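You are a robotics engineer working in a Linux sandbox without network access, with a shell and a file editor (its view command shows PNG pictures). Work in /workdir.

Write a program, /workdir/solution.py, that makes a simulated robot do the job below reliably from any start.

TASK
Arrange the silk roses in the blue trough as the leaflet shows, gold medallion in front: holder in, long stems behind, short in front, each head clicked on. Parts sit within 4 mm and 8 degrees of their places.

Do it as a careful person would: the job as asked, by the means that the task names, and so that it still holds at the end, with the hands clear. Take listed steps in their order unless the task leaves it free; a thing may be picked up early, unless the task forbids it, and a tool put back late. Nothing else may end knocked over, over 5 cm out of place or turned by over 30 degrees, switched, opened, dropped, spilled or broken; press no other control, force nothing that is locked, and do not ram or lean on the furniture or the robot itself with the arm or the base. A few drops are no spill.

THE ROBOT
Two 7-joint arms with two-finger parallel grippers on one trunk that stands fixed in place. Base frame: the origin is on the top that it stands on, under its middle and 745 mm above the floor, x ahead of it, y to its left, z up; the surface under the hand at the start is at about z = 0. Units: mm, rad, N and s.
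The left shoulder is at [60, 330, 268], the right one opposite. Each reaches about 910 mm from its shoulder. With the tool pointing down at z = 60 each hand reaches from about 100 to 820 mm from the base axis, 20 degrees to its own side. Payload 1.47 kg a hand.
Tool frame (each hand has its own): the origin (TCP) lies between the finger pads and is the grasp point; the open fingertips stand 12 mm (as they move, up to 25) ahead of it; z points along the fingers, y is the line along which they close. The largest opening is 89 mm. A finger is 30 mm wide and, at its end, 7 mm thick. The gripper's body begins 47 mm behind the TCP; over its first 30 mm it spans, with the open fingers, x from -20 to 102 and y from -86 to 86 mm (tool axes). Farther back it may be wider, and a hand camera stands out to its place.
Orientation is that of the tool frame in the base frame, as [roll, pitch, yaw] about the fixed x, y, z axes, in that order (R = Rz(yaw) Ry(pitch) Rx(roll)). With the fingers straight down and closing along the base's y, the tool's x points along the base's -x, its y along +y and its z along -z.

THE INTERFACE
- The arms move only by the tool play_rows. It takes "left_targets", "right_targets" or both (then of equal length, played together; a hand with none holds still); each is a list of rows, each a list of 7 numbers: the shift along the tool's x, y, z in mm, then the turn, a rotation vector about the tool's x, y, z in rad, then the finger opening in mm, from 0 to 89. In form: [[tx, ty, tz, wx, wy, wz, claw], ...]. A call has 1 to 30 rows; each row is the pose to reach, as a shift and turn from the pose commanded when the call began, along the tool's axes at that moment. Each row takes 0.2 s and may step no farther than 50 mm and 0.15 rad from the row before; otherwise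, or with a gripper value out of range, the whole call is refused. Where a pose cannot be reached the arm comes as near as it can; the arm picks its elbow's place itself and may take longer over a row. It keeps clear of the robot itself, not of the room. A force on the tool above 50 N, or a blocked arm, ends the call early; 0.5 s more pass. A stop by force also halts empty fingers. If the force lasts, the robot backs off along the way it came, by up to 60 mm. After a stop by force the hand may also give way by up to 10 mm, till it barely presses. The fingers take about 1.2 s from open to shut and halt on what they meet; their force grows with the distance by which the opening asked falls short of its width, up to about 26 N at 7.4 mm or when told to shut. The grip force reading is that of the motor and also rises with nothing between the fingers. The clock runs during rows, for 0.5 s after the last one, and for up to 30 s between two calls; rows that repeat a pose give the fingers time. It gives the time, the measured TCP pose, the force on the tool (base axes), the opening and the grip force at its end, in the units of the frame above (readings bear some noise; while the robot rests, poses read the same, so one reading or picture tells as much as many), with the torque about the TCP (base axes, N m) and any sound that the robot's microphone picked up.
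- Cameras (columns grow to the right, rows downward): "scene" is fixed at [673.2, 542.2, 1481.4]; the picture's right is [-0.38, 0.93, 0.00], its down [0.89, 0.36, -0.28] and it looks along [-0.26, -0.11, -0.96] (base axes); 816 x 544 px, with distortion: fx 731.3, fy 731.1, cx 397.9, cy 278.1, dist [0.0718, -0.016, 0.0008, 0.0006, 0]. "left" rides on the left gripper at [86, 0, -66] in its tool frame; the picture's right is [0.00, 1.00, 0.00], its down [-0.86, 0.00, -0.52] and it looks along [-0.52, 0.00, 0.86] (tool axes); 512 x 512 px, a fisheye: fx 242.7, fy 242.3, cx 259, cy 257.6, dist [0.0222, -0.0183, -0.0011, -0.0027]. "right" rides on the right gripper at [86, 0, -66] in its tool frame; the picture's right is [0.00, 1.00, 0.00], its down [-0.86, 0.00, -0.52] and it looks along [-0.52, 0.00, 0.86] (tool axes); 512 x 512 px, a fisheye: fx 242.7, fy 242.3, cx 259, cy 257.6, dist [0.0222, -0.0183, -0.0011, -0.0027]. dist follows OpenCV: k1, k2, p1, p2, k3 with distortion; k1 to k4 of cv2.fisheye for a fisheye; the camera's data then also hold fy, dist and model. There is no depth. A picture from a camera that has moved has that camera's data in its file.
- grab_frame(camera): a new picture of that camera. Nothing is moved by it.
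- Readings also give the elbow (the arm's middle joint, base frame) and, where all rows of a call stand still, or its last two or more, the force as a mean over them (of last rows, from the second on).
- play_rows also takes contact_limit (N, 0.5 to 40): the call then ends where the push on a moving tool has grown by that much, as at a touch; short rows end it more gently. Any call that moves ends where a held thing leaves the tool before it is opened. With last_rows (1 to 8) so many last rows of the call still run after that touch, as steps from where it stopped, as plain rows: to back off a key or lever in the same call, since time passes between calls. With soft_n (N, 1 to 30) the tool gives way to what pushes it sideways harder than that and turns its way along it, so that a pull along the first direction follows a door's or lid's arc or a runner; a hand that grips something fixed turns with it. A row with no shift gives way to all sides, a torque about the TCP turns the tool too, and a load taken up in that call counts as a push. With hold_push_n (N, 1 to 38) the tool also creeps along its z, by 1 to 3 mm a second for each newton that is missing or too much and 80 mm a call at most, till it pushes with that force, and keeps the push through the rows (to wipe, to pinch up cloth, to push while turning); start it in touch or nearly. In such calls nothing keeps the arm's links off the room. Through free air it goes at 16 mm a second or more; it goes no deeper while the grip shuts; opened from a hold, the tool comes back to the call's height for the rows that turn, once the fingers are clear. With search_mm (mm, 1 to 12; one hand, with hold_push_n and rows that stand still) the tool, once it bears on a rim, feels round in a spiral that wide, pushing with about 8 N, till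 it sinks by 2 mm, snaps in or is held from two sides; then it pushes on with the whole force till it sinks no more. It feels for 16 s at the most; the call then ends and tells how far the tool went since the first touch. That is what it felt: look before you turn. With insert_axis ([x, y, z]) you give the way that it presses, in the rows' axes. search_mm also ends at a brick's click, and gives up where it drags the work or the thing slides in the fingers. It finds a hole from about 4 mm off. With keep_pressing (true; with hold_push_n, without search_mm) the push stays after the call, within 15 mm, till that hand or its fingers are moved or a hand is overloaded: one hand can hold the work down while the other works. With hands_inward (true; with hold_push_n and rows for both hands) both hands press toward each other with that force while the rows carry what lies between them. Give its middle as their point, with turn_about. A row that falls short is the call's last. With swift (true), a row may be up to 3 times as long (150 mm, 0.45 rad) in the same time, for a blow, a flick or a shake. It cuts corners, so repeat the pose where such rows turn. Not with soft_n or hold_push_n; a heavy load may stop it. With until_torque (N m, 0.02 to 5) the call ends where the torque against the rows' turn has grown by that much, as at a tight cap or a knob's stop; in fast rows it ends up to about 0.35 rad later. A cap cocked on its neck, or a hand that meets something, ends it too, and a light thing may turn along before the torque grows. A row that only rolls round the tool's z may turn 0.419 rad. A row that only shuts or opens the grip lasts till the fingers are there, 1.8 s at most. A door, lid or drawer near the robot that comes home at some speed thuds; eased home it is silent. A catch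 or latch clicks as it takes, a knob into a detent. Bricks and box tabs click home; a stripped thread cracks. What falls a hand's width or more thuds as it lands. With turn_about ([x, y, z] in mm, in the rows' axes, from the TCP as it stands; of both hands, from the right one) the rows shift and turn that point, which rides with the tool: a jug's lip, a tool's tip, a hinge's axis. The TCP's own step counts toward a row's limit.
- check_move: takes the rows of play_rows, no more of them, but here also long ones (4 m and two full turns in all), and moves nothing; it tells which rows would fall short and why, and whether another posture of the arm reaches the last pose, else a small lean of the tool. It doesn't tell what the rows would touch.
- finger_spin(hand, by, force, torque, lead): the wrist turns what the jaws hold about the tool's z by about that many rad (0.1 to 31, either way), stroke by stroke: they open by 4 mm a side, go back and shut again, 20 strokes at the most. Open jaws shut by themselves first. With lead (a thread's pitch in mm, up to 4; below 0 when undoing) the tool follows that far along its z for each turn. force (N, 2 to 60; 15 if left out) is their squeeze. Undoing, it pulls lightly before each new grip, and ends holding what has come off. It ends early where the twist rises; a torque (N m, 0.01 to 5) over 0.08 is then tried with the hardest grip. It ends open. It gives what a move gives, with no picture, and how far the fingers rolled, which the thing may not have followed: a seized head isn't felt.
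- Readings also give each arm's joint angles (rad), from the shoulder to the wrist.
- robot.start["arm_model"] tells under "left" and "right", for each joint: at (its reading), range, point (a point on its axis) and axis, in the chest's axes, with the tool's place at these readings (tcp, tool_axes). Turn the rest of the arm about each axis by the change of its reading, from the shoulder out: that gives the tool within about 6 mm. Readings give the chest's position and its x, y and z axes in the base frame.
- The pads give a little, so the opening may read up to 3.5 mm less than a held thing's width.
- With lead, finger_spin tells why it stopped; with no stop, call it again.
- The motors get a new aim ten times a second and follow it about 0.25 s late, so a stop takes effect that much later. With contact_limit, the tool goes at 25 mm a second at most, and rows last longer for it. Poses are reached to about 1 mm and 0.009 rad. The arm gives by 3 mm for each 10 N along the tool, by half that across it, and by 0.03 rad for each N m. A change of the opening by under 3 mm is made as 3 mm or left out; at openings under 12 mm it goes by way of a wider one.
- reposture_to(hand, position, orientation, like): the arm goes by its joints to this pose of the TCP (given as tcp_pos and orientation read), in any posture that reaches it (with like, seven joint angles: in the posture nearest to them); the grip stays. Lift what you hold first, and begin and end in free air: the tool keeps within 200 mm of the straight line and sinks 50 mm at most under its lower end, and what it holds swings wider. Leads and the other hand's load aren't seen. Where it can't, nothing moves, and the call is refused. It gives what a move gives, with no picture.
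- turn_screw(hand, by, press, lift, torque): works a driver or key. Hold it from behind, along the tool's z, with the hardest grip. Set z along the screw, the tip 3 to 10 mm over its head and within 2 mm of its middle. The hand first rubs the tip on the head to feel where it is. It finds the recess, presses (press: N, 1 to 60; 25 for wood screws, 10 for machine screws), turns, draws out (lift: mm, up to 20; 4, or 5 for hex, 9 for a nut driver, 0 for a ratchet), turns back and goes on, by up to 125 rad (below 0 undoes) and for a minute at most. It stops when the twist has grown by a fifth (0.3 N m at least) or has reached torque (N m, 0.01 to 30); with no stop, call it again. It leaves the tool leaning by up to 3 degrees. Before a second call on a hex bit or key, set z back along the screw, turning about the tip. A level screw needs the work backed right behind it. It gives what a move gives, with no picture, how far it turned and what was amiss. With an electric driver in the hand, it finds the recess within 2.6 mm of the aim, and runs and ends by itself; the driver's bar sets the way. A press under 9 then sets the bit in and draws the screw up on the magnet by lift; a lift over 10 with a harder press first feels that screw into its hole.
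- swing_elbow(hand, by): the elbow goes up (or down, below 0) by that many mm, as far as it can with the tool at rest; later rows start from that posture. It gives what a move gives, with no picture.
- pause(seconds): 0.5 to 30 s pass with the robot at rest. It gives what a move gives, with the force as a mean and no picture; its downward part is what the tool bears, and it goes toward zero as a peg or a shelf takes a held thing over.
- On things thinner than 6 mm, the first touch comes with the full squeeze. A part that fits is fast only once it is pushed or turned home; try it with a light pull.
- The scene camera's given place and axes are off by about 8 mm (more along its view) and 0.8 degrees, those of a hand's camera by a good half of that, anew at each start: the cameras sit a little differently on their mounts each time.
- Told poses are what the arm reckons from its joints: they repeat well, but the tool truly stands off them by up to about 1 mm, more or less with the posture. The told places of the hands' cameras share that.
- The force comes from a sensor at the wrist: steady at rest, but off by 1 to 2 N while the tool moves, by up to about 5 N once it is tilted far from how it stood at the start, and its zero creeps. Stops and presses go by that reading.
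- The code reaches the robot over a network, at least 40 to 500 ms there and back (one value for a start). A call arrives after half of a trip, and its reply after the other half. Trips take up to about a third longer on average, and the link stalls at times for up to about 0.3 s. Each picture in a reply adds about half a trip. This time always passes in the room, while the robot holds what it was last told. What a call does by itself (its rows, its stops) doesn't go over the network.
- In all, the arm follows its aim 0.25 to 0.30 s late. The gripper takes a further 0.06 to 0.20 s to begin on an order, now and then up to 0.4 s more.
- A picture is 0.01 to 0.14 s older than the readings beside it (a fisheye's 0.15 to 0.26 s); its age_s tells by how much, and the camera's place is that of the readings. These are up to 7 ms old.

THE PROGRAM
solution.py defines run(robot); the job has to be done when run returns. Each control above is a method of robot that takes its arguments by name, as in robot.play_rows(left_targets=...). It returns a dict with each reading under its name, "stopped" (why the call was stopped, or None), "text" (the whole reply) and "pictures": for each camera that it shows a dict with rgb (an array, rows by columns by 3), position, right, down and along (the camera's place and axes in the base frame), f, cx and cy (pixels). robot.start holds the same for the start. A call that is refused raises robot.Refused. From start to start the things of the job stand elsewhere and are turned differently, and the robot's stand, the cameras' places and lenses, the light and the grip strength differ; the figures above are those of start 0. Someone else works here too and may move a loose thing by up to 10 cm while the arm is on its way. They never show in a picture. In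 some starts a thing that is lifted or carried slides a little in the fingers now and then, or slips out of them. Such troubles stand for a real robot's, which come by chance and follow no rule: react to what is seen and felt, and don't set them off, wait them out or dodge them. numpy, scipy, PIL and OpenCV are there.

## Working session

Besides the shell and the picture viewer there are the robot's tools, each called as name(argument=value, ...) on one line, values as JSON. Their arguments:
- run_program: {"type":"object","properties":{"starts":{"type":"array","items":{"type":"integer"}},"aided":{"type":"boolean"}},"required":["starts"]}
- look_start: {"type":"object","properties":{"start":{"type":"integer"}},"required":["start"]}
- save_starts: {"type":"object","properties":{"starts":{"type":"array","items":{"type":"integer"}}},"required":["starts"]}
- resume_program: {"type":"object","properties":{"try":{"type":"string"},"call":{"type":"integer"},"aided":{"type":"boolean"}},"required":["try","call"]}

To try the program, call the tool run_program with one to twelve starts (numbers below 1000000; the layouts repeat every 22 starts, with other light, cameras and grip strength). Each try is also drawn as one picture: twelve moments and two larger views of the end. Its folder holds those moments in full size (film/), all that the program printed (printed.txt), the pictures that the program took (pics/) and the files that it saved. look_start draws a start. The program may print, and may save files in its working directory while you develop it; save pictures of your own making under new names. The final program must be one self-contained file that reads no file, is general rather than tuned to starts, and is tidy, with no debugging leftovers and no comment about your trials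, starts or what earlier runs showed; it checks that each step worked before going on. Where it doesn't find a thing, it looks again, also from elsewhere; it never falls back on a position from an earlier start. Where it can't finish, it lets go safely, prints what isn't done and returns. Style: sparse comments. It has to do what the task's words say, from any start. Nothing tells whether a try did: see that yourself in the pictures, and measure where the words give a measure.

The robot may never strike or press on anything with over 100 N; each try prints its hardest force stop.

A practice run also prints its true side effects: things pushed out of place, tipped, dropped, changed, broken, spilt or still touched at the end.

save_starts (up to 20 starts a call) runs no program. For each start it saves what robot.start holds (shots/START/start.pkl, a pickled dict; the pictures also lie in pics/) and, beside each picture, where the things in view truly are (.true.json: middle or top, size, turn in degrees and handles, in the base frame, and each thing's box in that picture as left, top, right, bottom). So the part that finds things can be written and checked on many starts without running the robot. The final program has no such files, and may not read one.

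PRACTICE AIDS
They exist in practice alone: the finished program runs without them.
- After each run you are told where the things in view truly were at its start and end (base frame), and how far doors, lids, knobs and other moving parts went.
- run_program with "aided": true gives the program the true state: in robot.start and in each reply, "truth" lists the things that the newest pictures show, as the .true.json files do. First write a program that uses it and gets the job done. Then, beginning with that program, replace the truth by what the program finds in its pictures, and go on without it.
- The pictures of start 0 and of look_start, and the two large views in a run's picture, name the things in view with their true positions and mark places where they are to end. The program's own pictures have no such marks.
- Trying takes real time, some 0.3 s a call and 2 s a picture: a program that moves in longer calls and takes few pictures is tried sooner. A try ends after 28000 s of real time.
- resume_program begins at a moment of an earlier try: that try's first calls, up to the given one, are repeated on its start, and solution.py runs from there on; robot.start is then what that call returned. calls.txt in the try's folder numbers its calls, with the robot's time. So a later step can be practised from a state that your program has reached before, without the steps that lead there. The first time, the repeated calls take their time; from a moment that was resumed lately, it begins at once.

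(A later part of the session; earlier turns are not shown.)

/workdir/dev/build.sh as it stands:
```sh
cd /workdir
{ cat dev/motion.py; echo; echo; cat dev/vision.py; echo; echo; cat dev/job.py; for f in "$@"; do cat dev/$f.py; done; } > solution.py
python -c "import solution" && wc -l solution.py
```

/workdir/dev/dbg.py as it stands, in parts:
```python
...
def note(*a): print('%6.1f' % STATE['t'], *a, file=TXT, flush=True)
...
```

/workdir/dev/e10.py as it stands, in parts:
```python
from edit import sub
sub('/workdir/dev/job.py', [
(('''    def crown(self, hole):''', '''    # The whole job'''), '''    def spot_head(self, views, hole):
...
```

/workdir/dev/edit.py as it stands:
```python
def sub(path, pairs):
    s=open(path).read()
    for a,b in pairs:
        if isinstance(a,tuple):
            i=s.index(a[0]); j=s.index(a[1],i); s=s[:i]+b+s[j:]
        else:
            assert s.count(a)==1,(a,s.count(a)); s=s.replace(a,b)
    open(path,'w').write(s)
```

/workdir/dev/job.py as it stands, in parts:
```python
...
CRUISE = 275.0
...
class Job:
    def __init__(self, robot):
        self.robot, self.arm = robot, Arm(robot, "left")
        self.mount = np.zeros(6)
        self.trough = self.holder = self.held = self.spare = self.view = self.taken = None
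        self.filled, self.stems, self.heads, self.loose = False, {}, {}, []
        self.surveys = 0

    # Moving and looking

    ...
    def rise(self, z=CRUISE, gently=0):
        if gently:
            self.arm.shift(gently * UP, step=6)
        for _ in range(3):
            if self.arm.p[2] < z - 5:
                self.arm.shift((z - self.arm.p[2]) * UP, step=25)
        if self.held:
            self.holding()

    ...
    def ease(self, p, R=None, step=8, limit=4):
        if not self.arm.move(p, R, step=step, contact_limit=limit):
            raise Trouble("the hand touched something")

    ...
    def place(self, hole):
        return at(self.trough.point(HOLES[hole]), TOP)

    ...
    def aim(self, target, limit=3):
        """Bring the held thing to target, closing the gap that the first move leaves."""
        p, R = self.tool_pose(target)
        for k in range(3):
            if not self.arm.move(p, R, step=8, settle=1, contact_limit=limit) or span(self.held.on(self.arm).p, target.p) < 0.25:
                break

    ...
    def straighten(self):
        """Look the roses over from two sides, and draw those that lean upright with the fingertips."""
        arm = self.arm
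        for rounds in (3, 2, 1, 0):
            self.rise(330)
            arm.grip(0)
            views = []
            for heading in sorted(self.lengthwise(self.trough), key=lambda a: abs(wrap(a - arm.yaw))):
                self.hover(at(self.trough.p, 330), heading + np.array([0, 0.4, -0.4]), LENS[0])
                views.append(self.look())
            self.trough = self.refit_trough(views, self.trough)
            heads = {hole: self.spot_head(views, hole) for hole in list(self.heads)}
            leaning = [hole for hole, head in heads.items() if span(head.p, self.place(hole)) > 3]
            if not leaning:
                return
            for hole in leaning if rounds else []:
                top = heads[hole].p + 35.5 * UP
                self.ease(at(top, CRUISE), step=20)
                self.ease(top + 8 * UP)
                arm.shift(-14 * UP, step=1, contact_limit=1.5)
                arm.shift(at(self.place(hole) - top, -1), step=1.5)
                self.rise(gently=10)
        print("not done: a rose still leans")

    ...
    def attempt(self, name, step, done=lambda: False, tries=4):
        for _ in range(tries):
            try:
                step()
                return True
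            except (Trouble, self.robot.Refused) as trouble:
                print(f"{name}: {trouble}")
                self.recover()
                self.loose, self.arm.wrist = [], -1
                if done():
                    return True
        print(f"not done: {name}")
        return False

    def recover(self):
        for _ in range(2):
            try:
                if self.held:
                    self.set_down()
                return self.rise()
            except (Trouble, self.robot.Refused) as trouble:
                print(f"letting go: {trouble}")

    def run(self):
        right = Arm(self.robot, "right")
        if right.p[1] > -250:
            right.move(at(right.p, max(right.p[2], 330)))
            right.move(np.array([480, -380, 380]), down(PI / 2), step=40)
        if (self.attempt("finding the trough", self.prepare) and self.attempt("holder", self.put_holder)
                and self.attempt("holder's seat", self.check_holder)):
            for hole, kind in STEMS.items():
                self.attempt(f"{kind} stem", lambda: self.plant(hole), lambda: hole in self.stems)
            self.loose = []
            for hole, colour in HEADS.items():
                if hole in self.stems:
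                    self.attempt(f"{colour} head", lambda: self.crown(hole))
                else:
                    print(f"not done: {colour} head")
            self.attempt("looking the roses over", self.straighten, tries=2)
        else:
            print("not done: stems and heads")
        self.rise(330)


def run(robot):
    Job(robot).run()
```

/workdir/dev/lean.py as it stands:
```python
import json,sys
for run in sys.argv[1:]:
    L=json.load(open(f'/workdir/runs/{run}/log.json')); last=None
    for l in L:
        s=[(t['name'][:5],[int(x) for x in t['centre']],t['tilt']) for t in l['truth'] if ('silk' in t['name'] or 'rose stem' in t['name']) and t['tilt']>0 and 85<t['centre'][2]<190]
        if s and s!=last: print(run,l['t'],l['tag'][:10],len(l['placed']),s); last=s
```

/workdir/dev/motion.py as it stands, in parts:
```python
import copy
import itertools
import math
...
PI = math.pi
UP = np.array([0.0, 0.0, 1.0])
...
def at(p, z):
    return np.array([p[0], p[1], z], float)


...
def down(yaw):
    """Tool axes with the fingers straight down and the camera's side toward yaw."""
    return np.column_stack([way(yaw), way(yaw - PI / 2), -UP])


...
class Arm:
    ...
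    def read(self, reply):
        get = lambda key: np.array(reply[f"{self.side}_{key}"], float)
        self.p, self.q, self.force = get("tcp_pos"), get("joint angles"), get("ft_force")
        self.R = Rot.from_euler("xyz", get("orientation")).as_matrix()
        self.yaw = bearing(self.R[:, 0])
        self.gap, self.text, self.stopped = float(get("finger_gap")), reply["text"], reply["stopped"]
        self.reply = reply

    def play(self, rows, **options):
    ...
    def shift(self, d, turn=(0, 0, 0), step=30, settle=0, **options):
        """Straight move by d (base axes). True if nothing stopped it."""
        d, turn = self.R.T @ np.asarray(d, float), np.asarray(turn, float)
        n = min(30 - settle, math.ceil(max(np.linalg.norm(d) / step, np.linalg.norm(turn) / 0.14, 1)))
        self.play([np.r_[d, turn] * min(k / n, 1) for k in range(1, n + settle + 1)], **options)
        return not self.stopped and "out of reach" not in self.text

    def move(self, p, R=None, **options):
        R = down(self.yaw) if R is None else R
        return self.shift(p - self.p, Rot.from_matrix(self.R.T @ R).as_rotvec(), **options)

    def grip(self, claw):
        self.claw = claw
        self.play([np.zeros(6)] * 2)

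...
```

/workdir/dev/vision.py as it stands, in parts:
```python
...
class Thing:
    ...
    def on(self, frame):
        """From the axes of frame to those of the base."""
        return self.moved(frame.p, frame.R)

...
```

View /workdir/runs/034_start205/film.png

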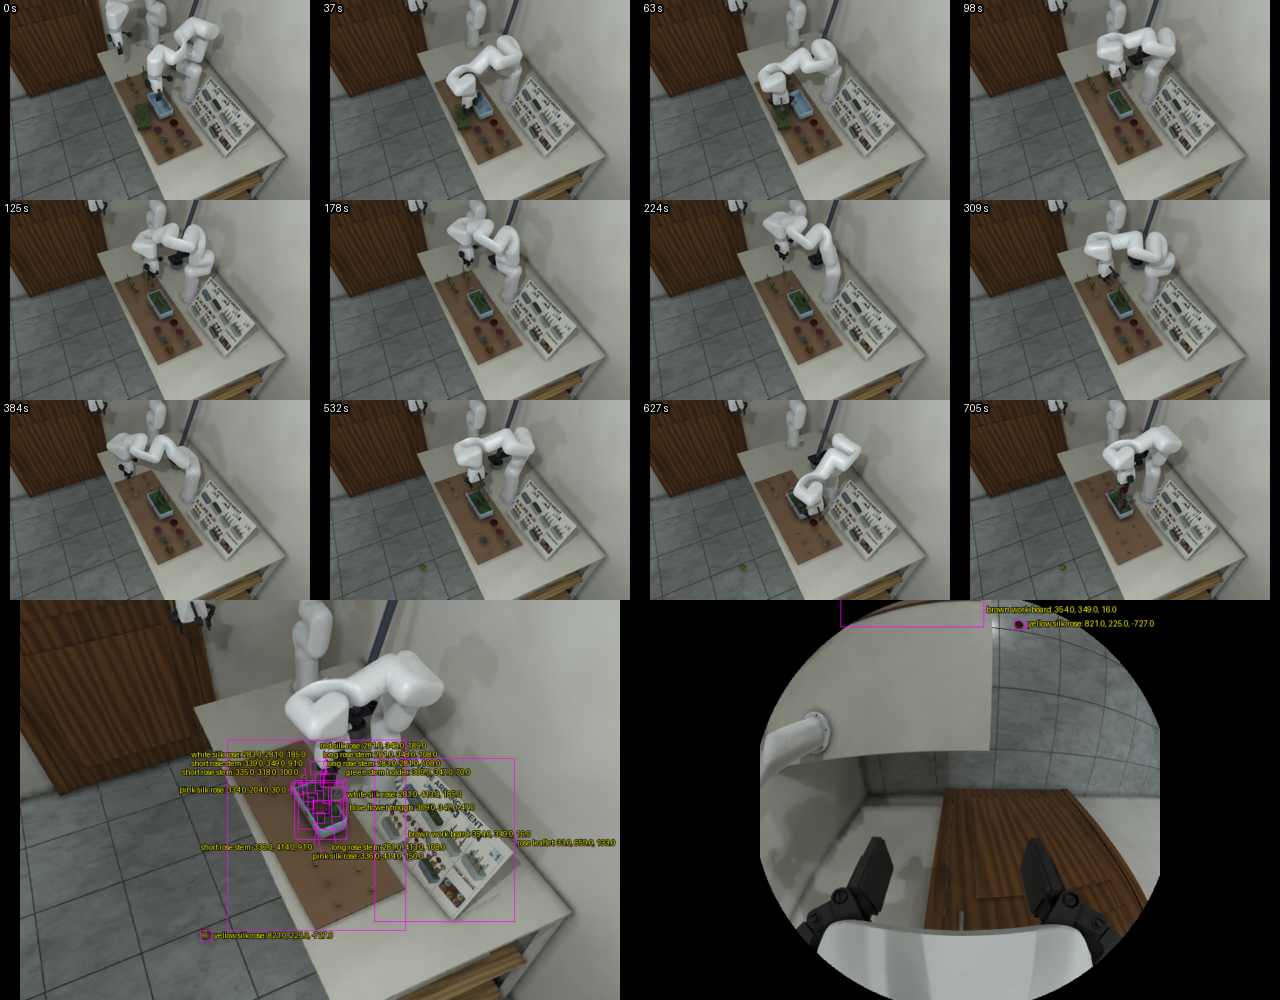

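```bash
cd /workdir && cat > dev/tmp.py <<'EOF'
_st = Job.straighten
def straighten(s):
    arm = s.arm; s.rise(); arm.grip(0)
    for hole, d in ((2, [3, -5, 0]), (5, [-6, 0, 0]), (0, [0, 6, 0])):
        top = s.heads[hole].on(s.trough).p + 35.5 * UP
        s.ease(at(top, CRUISE), step=20); s.ease(top + 8 * UP)
        arm.shift(-14 * UP, step=1, contact_limit=1.5)
        arm.shift(at(s.trough.R @ d, -1), step=1.5); s.rise(gently=10)
    note('TIPPED'); _st(s)
Job.straighten = straighten
EOF
sh dev/build.sh dbg tmp
```

```text
1255 solution.py
```

run_program(starts=[205,208,215,216], aided=true)

```text
start 205: the program ran to its end; ended at 837 s after 511 calls; force stops 0; side effects: none; picture: runs/035_start205/film.png
truly, at the start (base frame, mm): blue flower trough middle [309.0, 347.0, 47.0], turned 92.0 degrees; green stem holder middle [455.0, 376.0, 43.0], turned -105.0 degrees; long rose stem middle [296.0, 16.0, 73.0], turned -178.0 degrees; long rose stem middle [293.0, 91.0, 73.0], turned -178.0 degrees; long rose stem middle [290.0, 166.0, 73.0], turned -178.0 degrees; short rose stem middle [426.0, 21.0, 56.0], turned -178.0 degrees; short rose stem middle [423.0, 96.0, 56.0], turned -178.0 degrees; short rose stem middle [420.0, 171.0, 56.0], turned -178.0 degrees; white silk rose middle [405.0, 608.0, 42.0], turned 92.0 degrees; red silk rose middle [288.0, 521.0, 42.0], turned 92.0 degrees; white silk rose middle [283.0, 685.0, 42.0], turned 92.0 degrees; pink silk rose middle [408.0, 526.0, 42.0], turned 92.0 degrees; yellow silk rose middle [403.0, 689.0, 42.0], turned 92.0 degrees; pink silk rose middle [285.0, 603.0, 42.0], turned 92.0 degrees; brown work board middle [354.0, 349.0, 16.0], turned 92.0 degrees
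truly, at the end (base frame, mm): blue flower trough middle [309.0, 347.0, 47.0], turned 92.0 degrees; green stem holder middle [309.0, 348.0, 70.0], turned -87.0 degrees; long rose stem middle [285.0, 282.0, 108.0], turned 95.0 degrees; long rose stem middle [279.0, 413.0, 108.0], turned 96.0 degrees; long rose stem middle [281.0, 347.0, 108.0], turned 93.0 degrees; short rose stem middle [340.0, 284.0, 91.0], turned 93.0 degrees; short rose stem middle [334.0, 415.0, 91.0], turned 95.0 degrees; short rose stem middle [337.0, 349.0, 91.0], turned 94.0 degrees; white silk rose middle [285.0, 282.0, 185.0], turned 94.0 degrees; red silk rose middle [281.0, 347.0, 185.0], turned 94.0 degrees; white silk rose middle [279.0, 413.0, 185.0], turned 94.0 degrees; pink silk rose middle [340.0, 284.0, 150.0], turned 95.0 degrees; yellow silk rose middle [337.0, 349.0, 150.0], turned 95.0 degrees; pink silk rose middle [334.0, 415.0, 150.0], turned 94.0 degrees; brown work board middle [354.0, 349.0, 16.0], turned 92.0 degrees

start 208: the program ran to its end; ended at 797 s after 470 calls; force stops 0; side effects: none; picture: runs/035_start208/film.png
truly, at the start (base frame, mm): blue flower trough middle [257.0, 328.0, 47.0], turned -75.0 degrees; green stem holder middle [421.0, 311.0, 43.0], turned 92.0 degrees; long rose stem middle [262.0, -25.0, 73.0], turned -178.0 degrees; long rose stem middle [260.0, 50.0, 73.0], turned -178.0 degrees; long rose stem middle [257.0, 125.0, 73.0], turned -178.0 degrees; short rose stem middle [392.0, -20.0, 56.0], turned -178.0 degrees; short rose stem middle [390.0, 54.0, 56.0], turned -178.0 degrees; short rose stem middle [387.0, 129.0, 56.0], turned -178.0 degrees; white silk rose middle [372.0, 566.0, 42.0],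 turned 92.0 degrees; red silk rose middle [255.0, 480.0, 42.0], turned 92.0 degrees; white silk rose middle [249.0, 644.0, 42.0], turned 92.0 degrees; pink silk rose middle [375.0, 484.0, 42.0], turned 92.0 degrees; yellow silk rose middle [369.0, 648.0, 42.0], turned 92.0 degrees; pink silk rose middle [252.0, 562.0, 42.0], turned 92.0 degrees; brown work board middle [321.0, 307.0, 16.0], turned 92.0 degrees
truly, at the end (base frame, mm): blue flower trough middle [257.0, 328.0, 47.0], turned -75.0 degrees; green stem holder middle [256.0, 329.0, 70.0], turned 105.0 degrees; long rose stem middle [266.0, 400.0, 108.0], turned -75.0 degrees; long rose stem middle [300.0, 272.0, 108.0], turned -75.0 degrees; long rose stem middle [283.0, 336.0, 108.0], turned -74.0 degrees; short rose stem middle [212.0, 384.0, 91.0], turned -75.0 degrees; short rose stem middle [246.0, 258.0, 91.0], turned -75.0 degrees; short rose stem middle [229.0, 322.0, 91.0], turned -75.0 degrees; white silk rose middle [266.0, 400.0, 185.0], turned -61.0 degrees; red silk rose middle [283.0, 336.0, 185.0], turned -65.0 degrees; white silk rose middle [300.0, 272.0, 185.0], turned -62.0 degrees; pink silk rose middle [212.0, 384.0, 150.0], turned -63.0 degrees; yellow silk rose middle [229.0, 322.0, 150.0], turned -73.0 degrees; pink silk rose middle [246.0, 258.0, 150.0], turned -73.0 degrees; brown work board middle [321.0, 307.0, 16.0], turned 92.0 degrees; rose leaflet middle [24.0, 654.0, 133.0], turned 90.0 degrees

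start 215: the program ran to its end; ended at 885 s after 545 calls; force stops 0; side effects: none; picture: runs/035_start215/film.png
truly, at the start (base frame, mm): blue flower trough middle [307.0, 314.0, 47.0], turned 88.0 degrees; green stem holder middle [452.0, 310.0, 43.0], turned 88.0 degrees; long rose stem middle [271.0, -15.0, 73.0], turned 178.0 degrees; long rose stem middle [274.0, 60.0, 73.0], turned 178.0 degrees; long rose stem middle [276.0, 135.0, 73.0], turned 178.0 degrees; short rose stem middle [401.0, -19.0, 56.0], turned 178.0 degrees; short rose stem middle [404.0, 56.0, 56.0], turned 178.0 degrees; short rose stem middle [406.0, 131.0, 56.0], turned 178.0 degrees; white silk rose middle [420.0, 568.0, 42.0], turned 88.0 degrees; red silk rose middle [297.0, 490.0, 42.0], turned 88.0 degrees; white silk rose middle [302.0, 653.0, 42.0], turned 88.0 degrees; pink silk rose middle [417.0, 486.0, 42.0], turned 88.0 degrees; yellow silk rose middle [422.0, 650.0, 42.0], turned 88.0 degrees; pink silk rose middle [300.0, 572.0, 42.0], turned 88.0 degrees; brown work board middle [352.0, 313.0, 16.0], turned 88.0 degrees
truly, at the end (base frame, mm): blue flower trough middle [307.0, 314.0, 47.0], turned 88.0 degrees; green stem holder middle [307.0, 315.0, 70.0], turned 89.0 degrees; long rose stem middle [278.0, 249.0, 108.0], turned 88.0 degrees; long rose stem middle [279.0, 381.0, 108.0], turned 87.0 degrees; long rose stem middle [279.0, 315.0, 108.0], turned 90.0 degrees; short rose stem middle [334.0, 248.0, 91.0], turned 89.0 degrees; short rose stem middle [336.0, 381.0, 91.0], turned 89.0 degrees; short rose stem middle [335.0, 315.0, 91.0], turned 90.0 degrees; white silk rose middle [278.0, 249.0, 185.0], turned 86.0 degrees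; red silk rose middle [279.0, 315.0, 185.0], turned 88.0 degrees; white silk rose middle [279.0, 381.0, 185.0], turned 86.0 degrees; pink silk rose middle [334.0, 248.0, 150.0], turned 87.0 degrees; yellow silk rose middle [335.0, 315.0, 150.0], turned 87.0 degrees; pink silk rose middle [336.0, 381.0, 150.0], turned 87.0 degrees; brown work board middle [352.0, 313.0, 16.0], turned 88.0 degrees

start 216: the program ran to its end; ended at 1009 s after 530 calls; force stops 0; side effects: none; picture: runs/035_start216/film.png
truly, at the start (base frame, mm): blue flower trough middle [351.0, 300.0, 47.0], turned 90.0 degrees; green stem holder middle [496.0, 300.0, 43.0], turned 90.0 degrees; long rose stem middle [327.0, -30.0, 73.0], turned -180.0 degrees; long rose stem middle [327.0, 45.0, 73.0], turned -180.0 degrees; long rose stem middle [327.0, 120.0, 73.0], turned -180.0 degrees; short rose stem middle [440.0, -48.0, 56.0], turned -15.0 degrees; short rose stem middle [457.0, 45.0, 56.0], turned -180.0 degrees; short rose stem middle [457.0, 120.0, 56.0], turned -180.0 degrees; white silk rose middle [456.0, 557.0, 42.0], turned 90.0 degrees; red silk rose middle [336.0, 475.0, 42.0], turned 90.0 degrees; white silk rose middle [336.0, 639.0, 42.0], turned 90.0 degrees; pink silk rose middle [456.0, 475.0, 42.0], turned 90.0 degrees; yellow silk rose middle [456.0, 639.0, 42.0], turned 90.0 degrees; pink silk rose middle [336.0, 557.0, 42.0], turned 90.0 degrees; brown work board middle [396.0, 300.0, 16.0], turned 90.0 degrees; rose leaflet middle [15.0, 625.0, 133.0], turned 89.0 degrees
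truly, at the end (base frame, mm): blue flower trough middle [351.0, 300.0, 47.0], turned 90.0 degrees; green stem holder middle [350.0, 301.0, 70.0], turned 90.0 degrees; long rose stem middle [321.0, 236.0, 108.0], turned 91.0 degrees; long rose stem middle [321.0, 367.0, 108.0], turned 90.0 degrees; long rose stem middle [322.0, 301.0, 108.0], turned 91.0 degrees; short rose stem middle [378.0, 236.0, 91.0], turned 90.0 degrees; short rose stem middle [377.0, 368.0, 91.0], turned 90.0 degrees; short rose stem middle [377.0, 301.0, 91.0], turned 90.0 degrees; white silk rose middle [321.0, 236.0, 185.0], turned 90.0 degrees; red silk rose middle [322.0, 301.0, 185.0], turned 90.0 degrees; white silk rose middle [321.0, 367.0, 185.0], turned 90.0 degrees; pink silk rose middle [378.0, 236.0, 150.0], turned 90.0 degrees; yellow silk rose middle [378.0, 301.0, 150.0], turned 90.0 degrees; pink silk rose middle [377.0, 368.0, 150.0], turned 90.0 degrees; brown work board middle [396.0, 300.0, 16.0], turned 90.0 degrees
```

```bash
cd /workdir && R=$(ls runs | grep ^035); python dev/final.py $R; python dev/lean.py $R | awk '$3 ~ /straig|run_/' | cut -c1-330; for r in 035_start205 035_start216; do sed -n '/TIPPED/,$p' runs/$r/dbg.txt | sed 's/\["stopped in row \([0-9]*\) (left hand): the force on the tool.*/STOP \1/; s/dyaw 0.0//; s/yaw.*tilt/tilt/' | tr -s ' ' | cut -c1-130; done
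```

```text
035_start205 holder 1.0 | 2.6 2.1 1.0 1.0 1.1 1.3 | 2.6 2.1 1.0 1.0 1.1 1.3
035_start208 holder 1.4 | 1.4 1.0 1.3 1.6 1.2 1.4 | 1.4/y14 1.0/y12 1.3/y10 1.6 1.2/y13 1.4
035_start215 holder 1.0 | 1.3 1.6 0.0 2.0 2.3 2.4 | 1.3 1.6 0.0 2.0 2.3 2.4
035_start216 holder 1.4 | 2.8 2.2 1.4 2.2 2.2 2.8 | 2.8 2.2 1.4 1.4 2.2 2.8
035_start205 808.3 straighten 12 [('short', [338, 351, 91], 3), ('yello', [340, 353, 150], 3)]
035_start216 932.5 straighten 12 [('short', [379, 302, 91], 2), ('yello', [381, 304, 150], 2)]
 804.6 TIPPED
 808.3 look 93 straighten<straighten [312.3 260.6 329.9] 1.6 0.0
 812.3 look 94 straighten<straighten [306.3 432.7 329.7] -1.54 0.0
 812.3 fit refit_trough trough [309.23 347.75 0. ] d [-0.2 1.02 0. ] dtilt 0.0/0
 812.3 fit spot_head pink [340.07 281.98 160.5 ] d [ 0.66 -0.73 0. ] share 0.94 err [ 0.07 -1.02 -0. ] tilt 0.0/0
 812.3 fit spot_head yellow [339.9 352.6 160.5] d [2.68 3.93 0. ] share 0.88 err [-0.1 -0.4 -0. ] tilt 0.0/3
 812.3 fit spot_head pink [334.68 414.8 160.5 ] d [-0.35 0.16 0. ] share 0.91 err [ 0.68 -0.2 -0. ] tilt 0.0/0
 812.3 fit spot_head white [285.19 280.7 195.5 ] d [ 1.75 -0.15 0. ] share 0.83 err [ 0.19 -1.3 -0. ] tilt 0.0/0
 812.3 fit spot_head red [280.96 346.22 195.5 ] d [-0.28 -0.6 0. ] share 0.83 err [-0.04 -0.78 -0. ] tilt 0.0/0
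 812.3 fit spot_head white [278.56 412.2 195.5 ] d [-0.5 -0.58 0. ] share 0.73 err [-0.44 -0.8 -0. ] tilt 0.0/0
 824.4 X [340.6 353.1 194.7] [ 0.2 -0.2 1.3] STOP 12
 832.4 look 95 straighten<straighten [306. 433.9 330.3] -1.54 0.0
 836.4 look 96 straighten<straighten [312.4 261.5 329.8] 1.61 0.0
 836.4 fit refit_trough trough [309.24 347.92 0. ] d [0.01 0.18 0. ] share 0.94 err [ 0.24 0.92 -0. ] tilt 0.0/0
 836.4 fit spot_head pink [339.93 282.64 160.5 ] d [ 0.49 -0.25 0. ] share 0.95 err [-0.07 -1.36 -0. ] tilt 0.0/0
 836.4 fit spot_head yellow [336.06 348.27 160.5 ] d [-1.16 -0.6 0. ] share 0.87 err [-0.94 -0.73 -0. ] tilt 0.0/0
 836.4 fit spot_head pink [334.34 414.71 160.5 ] d [-0.67 -0.11 0. ] share 0.91 err [ 0.34 -0.29 -0. ] tilt 0.0/0
 836.4 fit spot_head white [285.03 280.65 195.5 ] d [ 1.57 -0.37 0. ] share 0.85 err [ 0.03 -1.35 -0. ] tilt 0.0/0
 836.4 fit spot_head red [280.86 346.05 195.5 ] d [-0.4 -0.94 0. ] share 0.83 err [-0.14 -0.95 -0. ] tilt 0.0/0
 836.4 fit spot_head white [278.49 412.16 195.5 ] d [-0.56 -0.78 0. ] share 0.73 err [-0.51 -0.84 -0. ] tilt 0.0/0
 836.4 look 97 run_<run [312.4 261.5 329.8] 1.61 0.0
 927.8 TIPPED
 932.5 look 91 straighten<straighten [351.6 214.6 330.3] 1.57 0.0
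 937.2 look 92 straighten<straighten [351.2 386.5 329.7] -1.57 0.0
 937.2 fit refit_trough trough [351.04 299.7 0. ] d [-0.05 -1.19 0. ] dtilt 0.0/0
 937.2 fit spot_head pink [378.31 235.72 160.5 ] d [-1.07 1.87 0. ] share 0.95 err [ 0.31 -0.28 -0. ] tilt 0.0/0
 937.2 fit spot_head yellow [380.08 304.63 160.5 ] d [1.04 4.79 0. ] share 0.93 err [-0.92 0.63 -0. ] tilt 0.0/2
 937.2 fit spot_head pink [377.06 368.63 160.5 ] d [-1.65 2.78 0. ] share 0.93 err [ 0.06 0.63 -0. ] tilt 0.0/0
 937.2 fit spot_head white [321.79 235.91 195.5 ] d [-1.59 2.35 0. ] share 0.92 err [ 0.79 -0.09 -0. ] tilt 0.0/0
 937.2 fit spot_head red [321.88 301.39 195.5 ] d [-1.17 1.82 0. ] share 0.89 err [-0.12 0.39 -0. ] tilt 0.0/0
 937.2 fit spot_head white [321.15 367.29 195.5 ] d [-1.56 1.73 0. ] share 0.92 err [ 0.15 0.29 -0. ] tilt 0.0/0
 950.2 X [380.2 303.9 194.7] [ 0.1 -1.3 0.6] STOP 11
 966.0 X [377.3 368. 194.2] [ 0.2 -1.4 0.6] STOP 12
 975.6 look 93 straighten<straighten [350.7 385.5 330.1] -1.57 0.0
 980.4 look 94 straighten<straighten [351.7 214.1 330.1] 1.58 0.0
 980.4 fit refit_trough trough [351.04 300.72 0. ] d [-0. 1.01 0. ] dtilt 0.0/0
 980.4 fit spot_head pink [378.27 236.14 160.5 ] d [-0.86 1.39 0. ] share 0.95 err [ 0.27 0.14 -0. ] tilt 0.0/0
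 980.4 fit spot_head yellow [376.12 301.97 160.5 ] d [-2.92 1.21 0. ] share 0.92 err [-0.88 0.97 -0. ] tilt 0.0/0
 980.4 fit spot_head pink [377.37 368.6 160.5 ] d [-1.58 1.84 0. ] share 0.92 err [-0.63 0.6 -0. ] tilt 0.0/0
 980.4 fit spot_head white [321.64 236.01 195.5 ] d [-1.49 1.33 0. ] share 0.93 err [ 0.64 0.01 -0. ] tilt 0.0/0
 980.4 fit spot_head red [321.78 301.55 195.5 ] d [-1.26 0.87 0. ] share 0.88 err [-0.22 0.55 -0. ] tilt 0.0/0
 980.4 fit spot_head white [320.98 367.46 195.5 ] d [-1.97 0.79 0. ] share 0.91 err [-0.02 0.46 -0. ] tilt 0.0/0
 993.8 X [376.1 302.1 194.4] [-0.2 -1.3 0.5] STOP 13
1002.9 look 95 straighten<straighten [351.2 214.2 329.8] 1.57 0.0
1007.7 look 96 straighten<straighten [351.5 386.8 330.3] -1.57 0.0
1007.7 fit refit_trough trough [351.27 300.5 0. ] d [ 0.23 -0.22 0. ] share 0.99 err [ 0.27 0.5 -0. ] tilt 0.0/0
1007.7 fit spot_head pink [378.44 236.04 160.5 ] d [-0.96 1.48 0. ] share 0.95 err [ 0.44 0.04 -0. ] tilt 0.0/0
1007.7 fit spot_head yellow [376.89 301.31 160.5 ] d [-2.38 0.75 0. ] share 0.93 err [-1.11 0.31 -0. ] tilt 0.0/0
1007.7 fit spot_head pink [377.31 368.6 160.5 ] d [-1.82 2.04 0. ] share 0.93 err [ 0.31 0.6 -0. ] tilt 0.0/0
1007.7 fit spot_head white [321.88 236.06 195.5 ] d [-1.53 1.61 0. ] share 0.95 err [ 0.88 0.06 -0. ] tilt 0.0/0
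1007.7 fit spot_head red [321.99 301.47 195.5 ] d [-1.28 1.03 0. ] share 0.88 err [-0.01 0.47 -0. ] tilt 0.0/0
1007.7 fit spot_head white [321.23 367.3 195.5 ] d [-1.91 0.85 0. ] share 0.92 err [ 0.23 0.3 -0. ] tilt 0.0/0
1007.7 look 97 run_<run [351.5 386.8 330.3] -1.57 0.0
```

```bash
cd /workdir && ls -d runs/*/ | wc -l; grep -l "" runs/*/dbg.txt | wc -l; grep -H -E "left the tool|slipped|thud" runs/*/dbg.txt runs/*/printed.txt 2>/dev/null | sed 's/runs\///' | cut -c1-210 | head -40; echo; cat runs/0[23]*/printed.txt | sort | uniq -c | sort -rn | cut -c1-120 | head -30
```

```text
88
49
023_start31/dbg.txt: 159.9   X [268.2 151.4 278.5] [-0.6  0.3  0.1] ['heard: thud']
023_start36/dbg.txt:  75.6   X [456.6 331.  103. ] [0.1 0.  0. ] ['stopped in row 1 (left hand): the held thing left the tool; the commanded pose is now the measured one']
023_start36/dbg.txt:  78.7 TROUBLE it slipped out of the fingers (holder)
023_start37/dbg.txt: 489.9   X [258.4 137.6 279.8] [0.6 0.1 0.2] ['heard: thud']
023_start38/dbg.txt: 140.2   X [275.9 131.2 279.4] [0.1 0.3 0. ] ['heard: thud']
027_start126/dbg.txt:1725.8   X [445.6 321.3 148.4] [ 1.   0.3 -1.6] ['stopped in row 4 (left hand): the held thing left the tool; the commanded pose is now the measured one']
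027_start126/dbg.txt:1727.9 TROUBLE it slipped out of the fingers (short)
027_start148/dbg.txt:1313.7   X [658.8 406.9 468.5] [ 1.2 -1.  -2. ] ['heard: thud, thud', 'stopped (left hand): the held thing left the tool; the commanded pose is now the measured one']
027_start148/dbg.txt:1313.7 TROUBLE it slipped out of the fingers (short)
028_start124/dbg.txt: 243.3   X [298.8 -37.4 284.2] [-0.1  0.6 -0.3] ['heard: thud', 'stopped (left hand): the held thing left the tool; the commanded pose is now the measured one']
028_start124/dbg.txt: 244.2 TROUBLE it slipped out of the fingers (long)
014_start10/printed.txt:  X 134.7 ['hardest press of base, trunk or arm so far: 81 N', 'stops so far: 3', 'stopped in row 3 (left hand): the held thing left the tool; the commanded pose is now the measured one'
019_start8/printed.txt:  X 461.2 ['heard: thud']
023_start36/printed.txt:holder: it slipped out of the fingers (holder)
027_start126/printed.txt:short stem: it slipped out of the fingers (short)
027_start148/printed.txt:letting go: it slipped out of the fingers (short)
028_start124/printed.txt:letting go: it slipped out of the fingers (long)

     14 holder: the holder doesn't go into the trough
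      8 yellow head: no yellow head is seen
      7 pink head: the head isn't where it was
      6 white head: the head has moved
      6 short stem: no short stem is seen
      6 not done: white head
      6     self.attempt(f"{kind} stem", lambda: self.plant(hole), lambda: hole in self.stems)
      5 red head: none is seen
      4 white head: the trough isn't seen
      4 short stem: the stem doesn't go into its hole
      4 red head: the head isn't where it was
      4 red head: the hand touched something
      4 not done: stems and heads
      4 not done: red head
      4 not done: pink head
      4 long stem: no long stem is seen
      4 finding the trough: a place is out of reach
      4 Traceback (most recent call last):
      3 yellow head: the head isn't where it was
      3 not done: yellow head
      3 not done: long stem
      3 not done: holder
      3 long stem: the stem isn't where it was
      3 long stem: the stem doesn't go into its hole
      3 long stem: the fingers don't get down beside the stem
      3 NameError: cannot access free variable 'turn' where it is not associated with a value in enclosing scope
      3 LOST
      3   File "solution.py", line 976, in plant
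      3   File "solution.py", line 863, in put_stem
      3   File "solution.py", line 860, in <lambda>
```

```bash
cd /workdir/dev && cat > e11.py <<'EOF'
from edit import sub
sub('/workdir/dev/job.py', [
("self.place(hole)) > 3]", "self.place(hole)) > (3.2 if rounds else 4)]"),
('''            except (Trouble, self.robot.Refused) as trouble:
                print(f"{name}: {trouble}")''', '''            except self.troubles as trouble:
                print(f"{name}: {trouble}")'''),
(('''    def recover(self):''', '''    def run(self):'''), '''    def recover(self):
        for let_go in (self.set_down, self.set_down, self.lower):
            try:
                if self.held:
                    let_go()
                return self.rise()
            except self.troubles as trouble:
                print(f"letting go: {trouble}")

    def park_right(self):
        right = Arm(self.robot, "right")
        if right.p[1] > -250:
            right.move(at(right.p, max(right.p[2], 330)))
            right.move(np.array([480, -380, 380]), down(PI / 2), step=40)

'''),
('''        right = Arm(self.robot, "right")
        if right.p[1] > -250:
            right.move(at(right.p, max(right.p[2], 330)))
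            right.move(np.array([480, -380, 380]), down(PI / 2), step=40)
        if (self.attempt("finding''', '''        self.park_right()
        if (self.attempt("finding'''),
('''        self.surveys = 0
''', '''        self.surveys = 0
        self.troubles = Trouble, robot.Refused, ValueError, cv2.error
'''),
("for k in range(3):\n            if not self.arm.move(p, R, step=8", "for _ in range(3):\n            if not self.arm.move(p, R, step=8"),
])
sub('/workdir/dev/motion.py', [("        self.reply = reply\n", ""),
("import copy\n", '"""Arrange the silk roses in the blue trough with the left arm and its camera. Units: mm, rad, N."""\nimport copy\n')])
EOF
python e11.py && cd .. && sh dev/build.sh && python -m pyflakes solution.py; awk 'length>128{print FILENAME": "FNR": "length}' solution.py; python - <<'EOF'
import re
s=open('/workdir/solution.py').read()
for n in set(re.findall(r'def (\w+)',s)+re.findall(r'^([A-Z_]+)(?:,| =)',s,re.M)+re.findall(r'self\.(\w+)',s)):
    if len(re.findall(r'\b'+n+r'\b',s))<2: print('unused',n)
print(re.findall(r'#.*',s))
EOF
grep -n "truth\|open(" solution.py
```

```text
1188 solution.py
solution.py: 196: 130
solution.py: 217: 130
solution.py: 862: 133
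solution.py: 887: 129
solution.py: 938: 131
solution.py: 958: 135
['# Holes are numbered as in HOLES; the odd ones are in the back row, away from the medallion.', '# Moving and looking', '# Trough and holder', '# Stems', '# The holder has some play in the trough; the stem draws it to the middle.', '# The touch tells how far along the line of sight the foot is.', '# Heads', '# The whole job']
python3.13: No module named pyflakes
```

```bash
cd /workdir && awk 'length>120{print FNR": "$0}' solution.py
```

```text
196:     return [np.vstack([ring(2.6, 0), ring(3.8, 5), ring(3.8, length - 8)]), np.vstack([ring(2.2, length - 8), ring(2.2, length)]),
217:     "stem on holder": lambda v: ramp(v.green / np.median(np.r_[v.green[(abs(v.green - 0.33) < 0.15) & v.open], 0.33]), 1.25, 1.6),
344:         self.cover, self.open = (cv2.remap(a.astype(np.float32), source, None, cv2.INTER_LINEAR) for a in (cover, view.open))
476:     views = [copy.copy(view).hide(trough.parts() + [part for stem in stems for part in stem.parts()], 3) for view in views]
544:     return sorted((step * p for p in grid if np.linalg.norm(p) < turns + 0.1), key=lambda p: math.hypot(p[0], 1.1 * p[1]))
566:         return min((abs(q[6]) for q in self.arm.chain.postures(p, down(heading)) if q[5] * self.arm.wrist > 0), default=PI)
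659:         self.held, self.width = Thing(held.kind, held.p * pads, turning(held.R[:, 2], held.R[:, 2] * pads) @ held.R), width
705:         self.hover(at(self.spare, CRUISE + 30), [a for a in headings if self.clear(at(self.spare, 45), down(a))] or headings)
718:             for k, z, aside in ((0, 217, 1.3), (1, 217, -1.4), (1, 165, 1.4), (2, 165, 0), (2, 217, 1.3), (0, 165, -1.3)):
745:             self.hover(self.trough.point([aside, -150, 215]), self.trough.yaw - PI / 2 + np.array([0, 0.5, -0.5, 1, -1]), 86)
800:             self.hover(at(self.trough.p, 228), sorted(self.lengthwise(self.trough), key=lambda a: abs(wrap(a - arm.yaw))))
836:         self.hover(at(stem.p, 230), stem.yaw % PI + np.array([0.8, 0.8 + PI, -0.8, PI - 0.8]) + PI * (stem.yaw % PI < 1))
862:         seen = max((fit(views, "stem", guess, (4, 4, 0.5 * len(views) - 0.5, 0, 0, 0.3)) for guess in guesses), key=lambda s: s.gain)
879:         seen = fit([view], "stem on holder", stem, (0.5, 0.4, 2, 0.012, 0.03, 0.2), arm.R, arm.p + 15 * arm.R[:, 2], (2, 1))
887:             if not self.arm.move(p, R, step=8, settle=1, contact_limit=limit) or span(self.held.on(self.arm).p, target.p) < 0.25:
905:                 self.stems[hole] = Thing(kind, at(self.place(hole), FLOOR), spin(yaw), TOP - FLOOR).seen_from(self.trough)
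938:         things = [thing for thing in self.placed() if span(thing.p, stem.p) > 10] + ([self.held.on(self.arm)] if self.held else [])
940:         seen = max((fit([view], "stem on holder", stem.moved(0, spin(turn), stem.p), (2, 2, 0, 0, 0, 0.3)) for turn in turns),
958:             end = min(self.lengthwise(self.trough) - np.sign(error) * ASKEW, key=lambda a: self.strain(at(stem.p, 225), a - error / 2))
```

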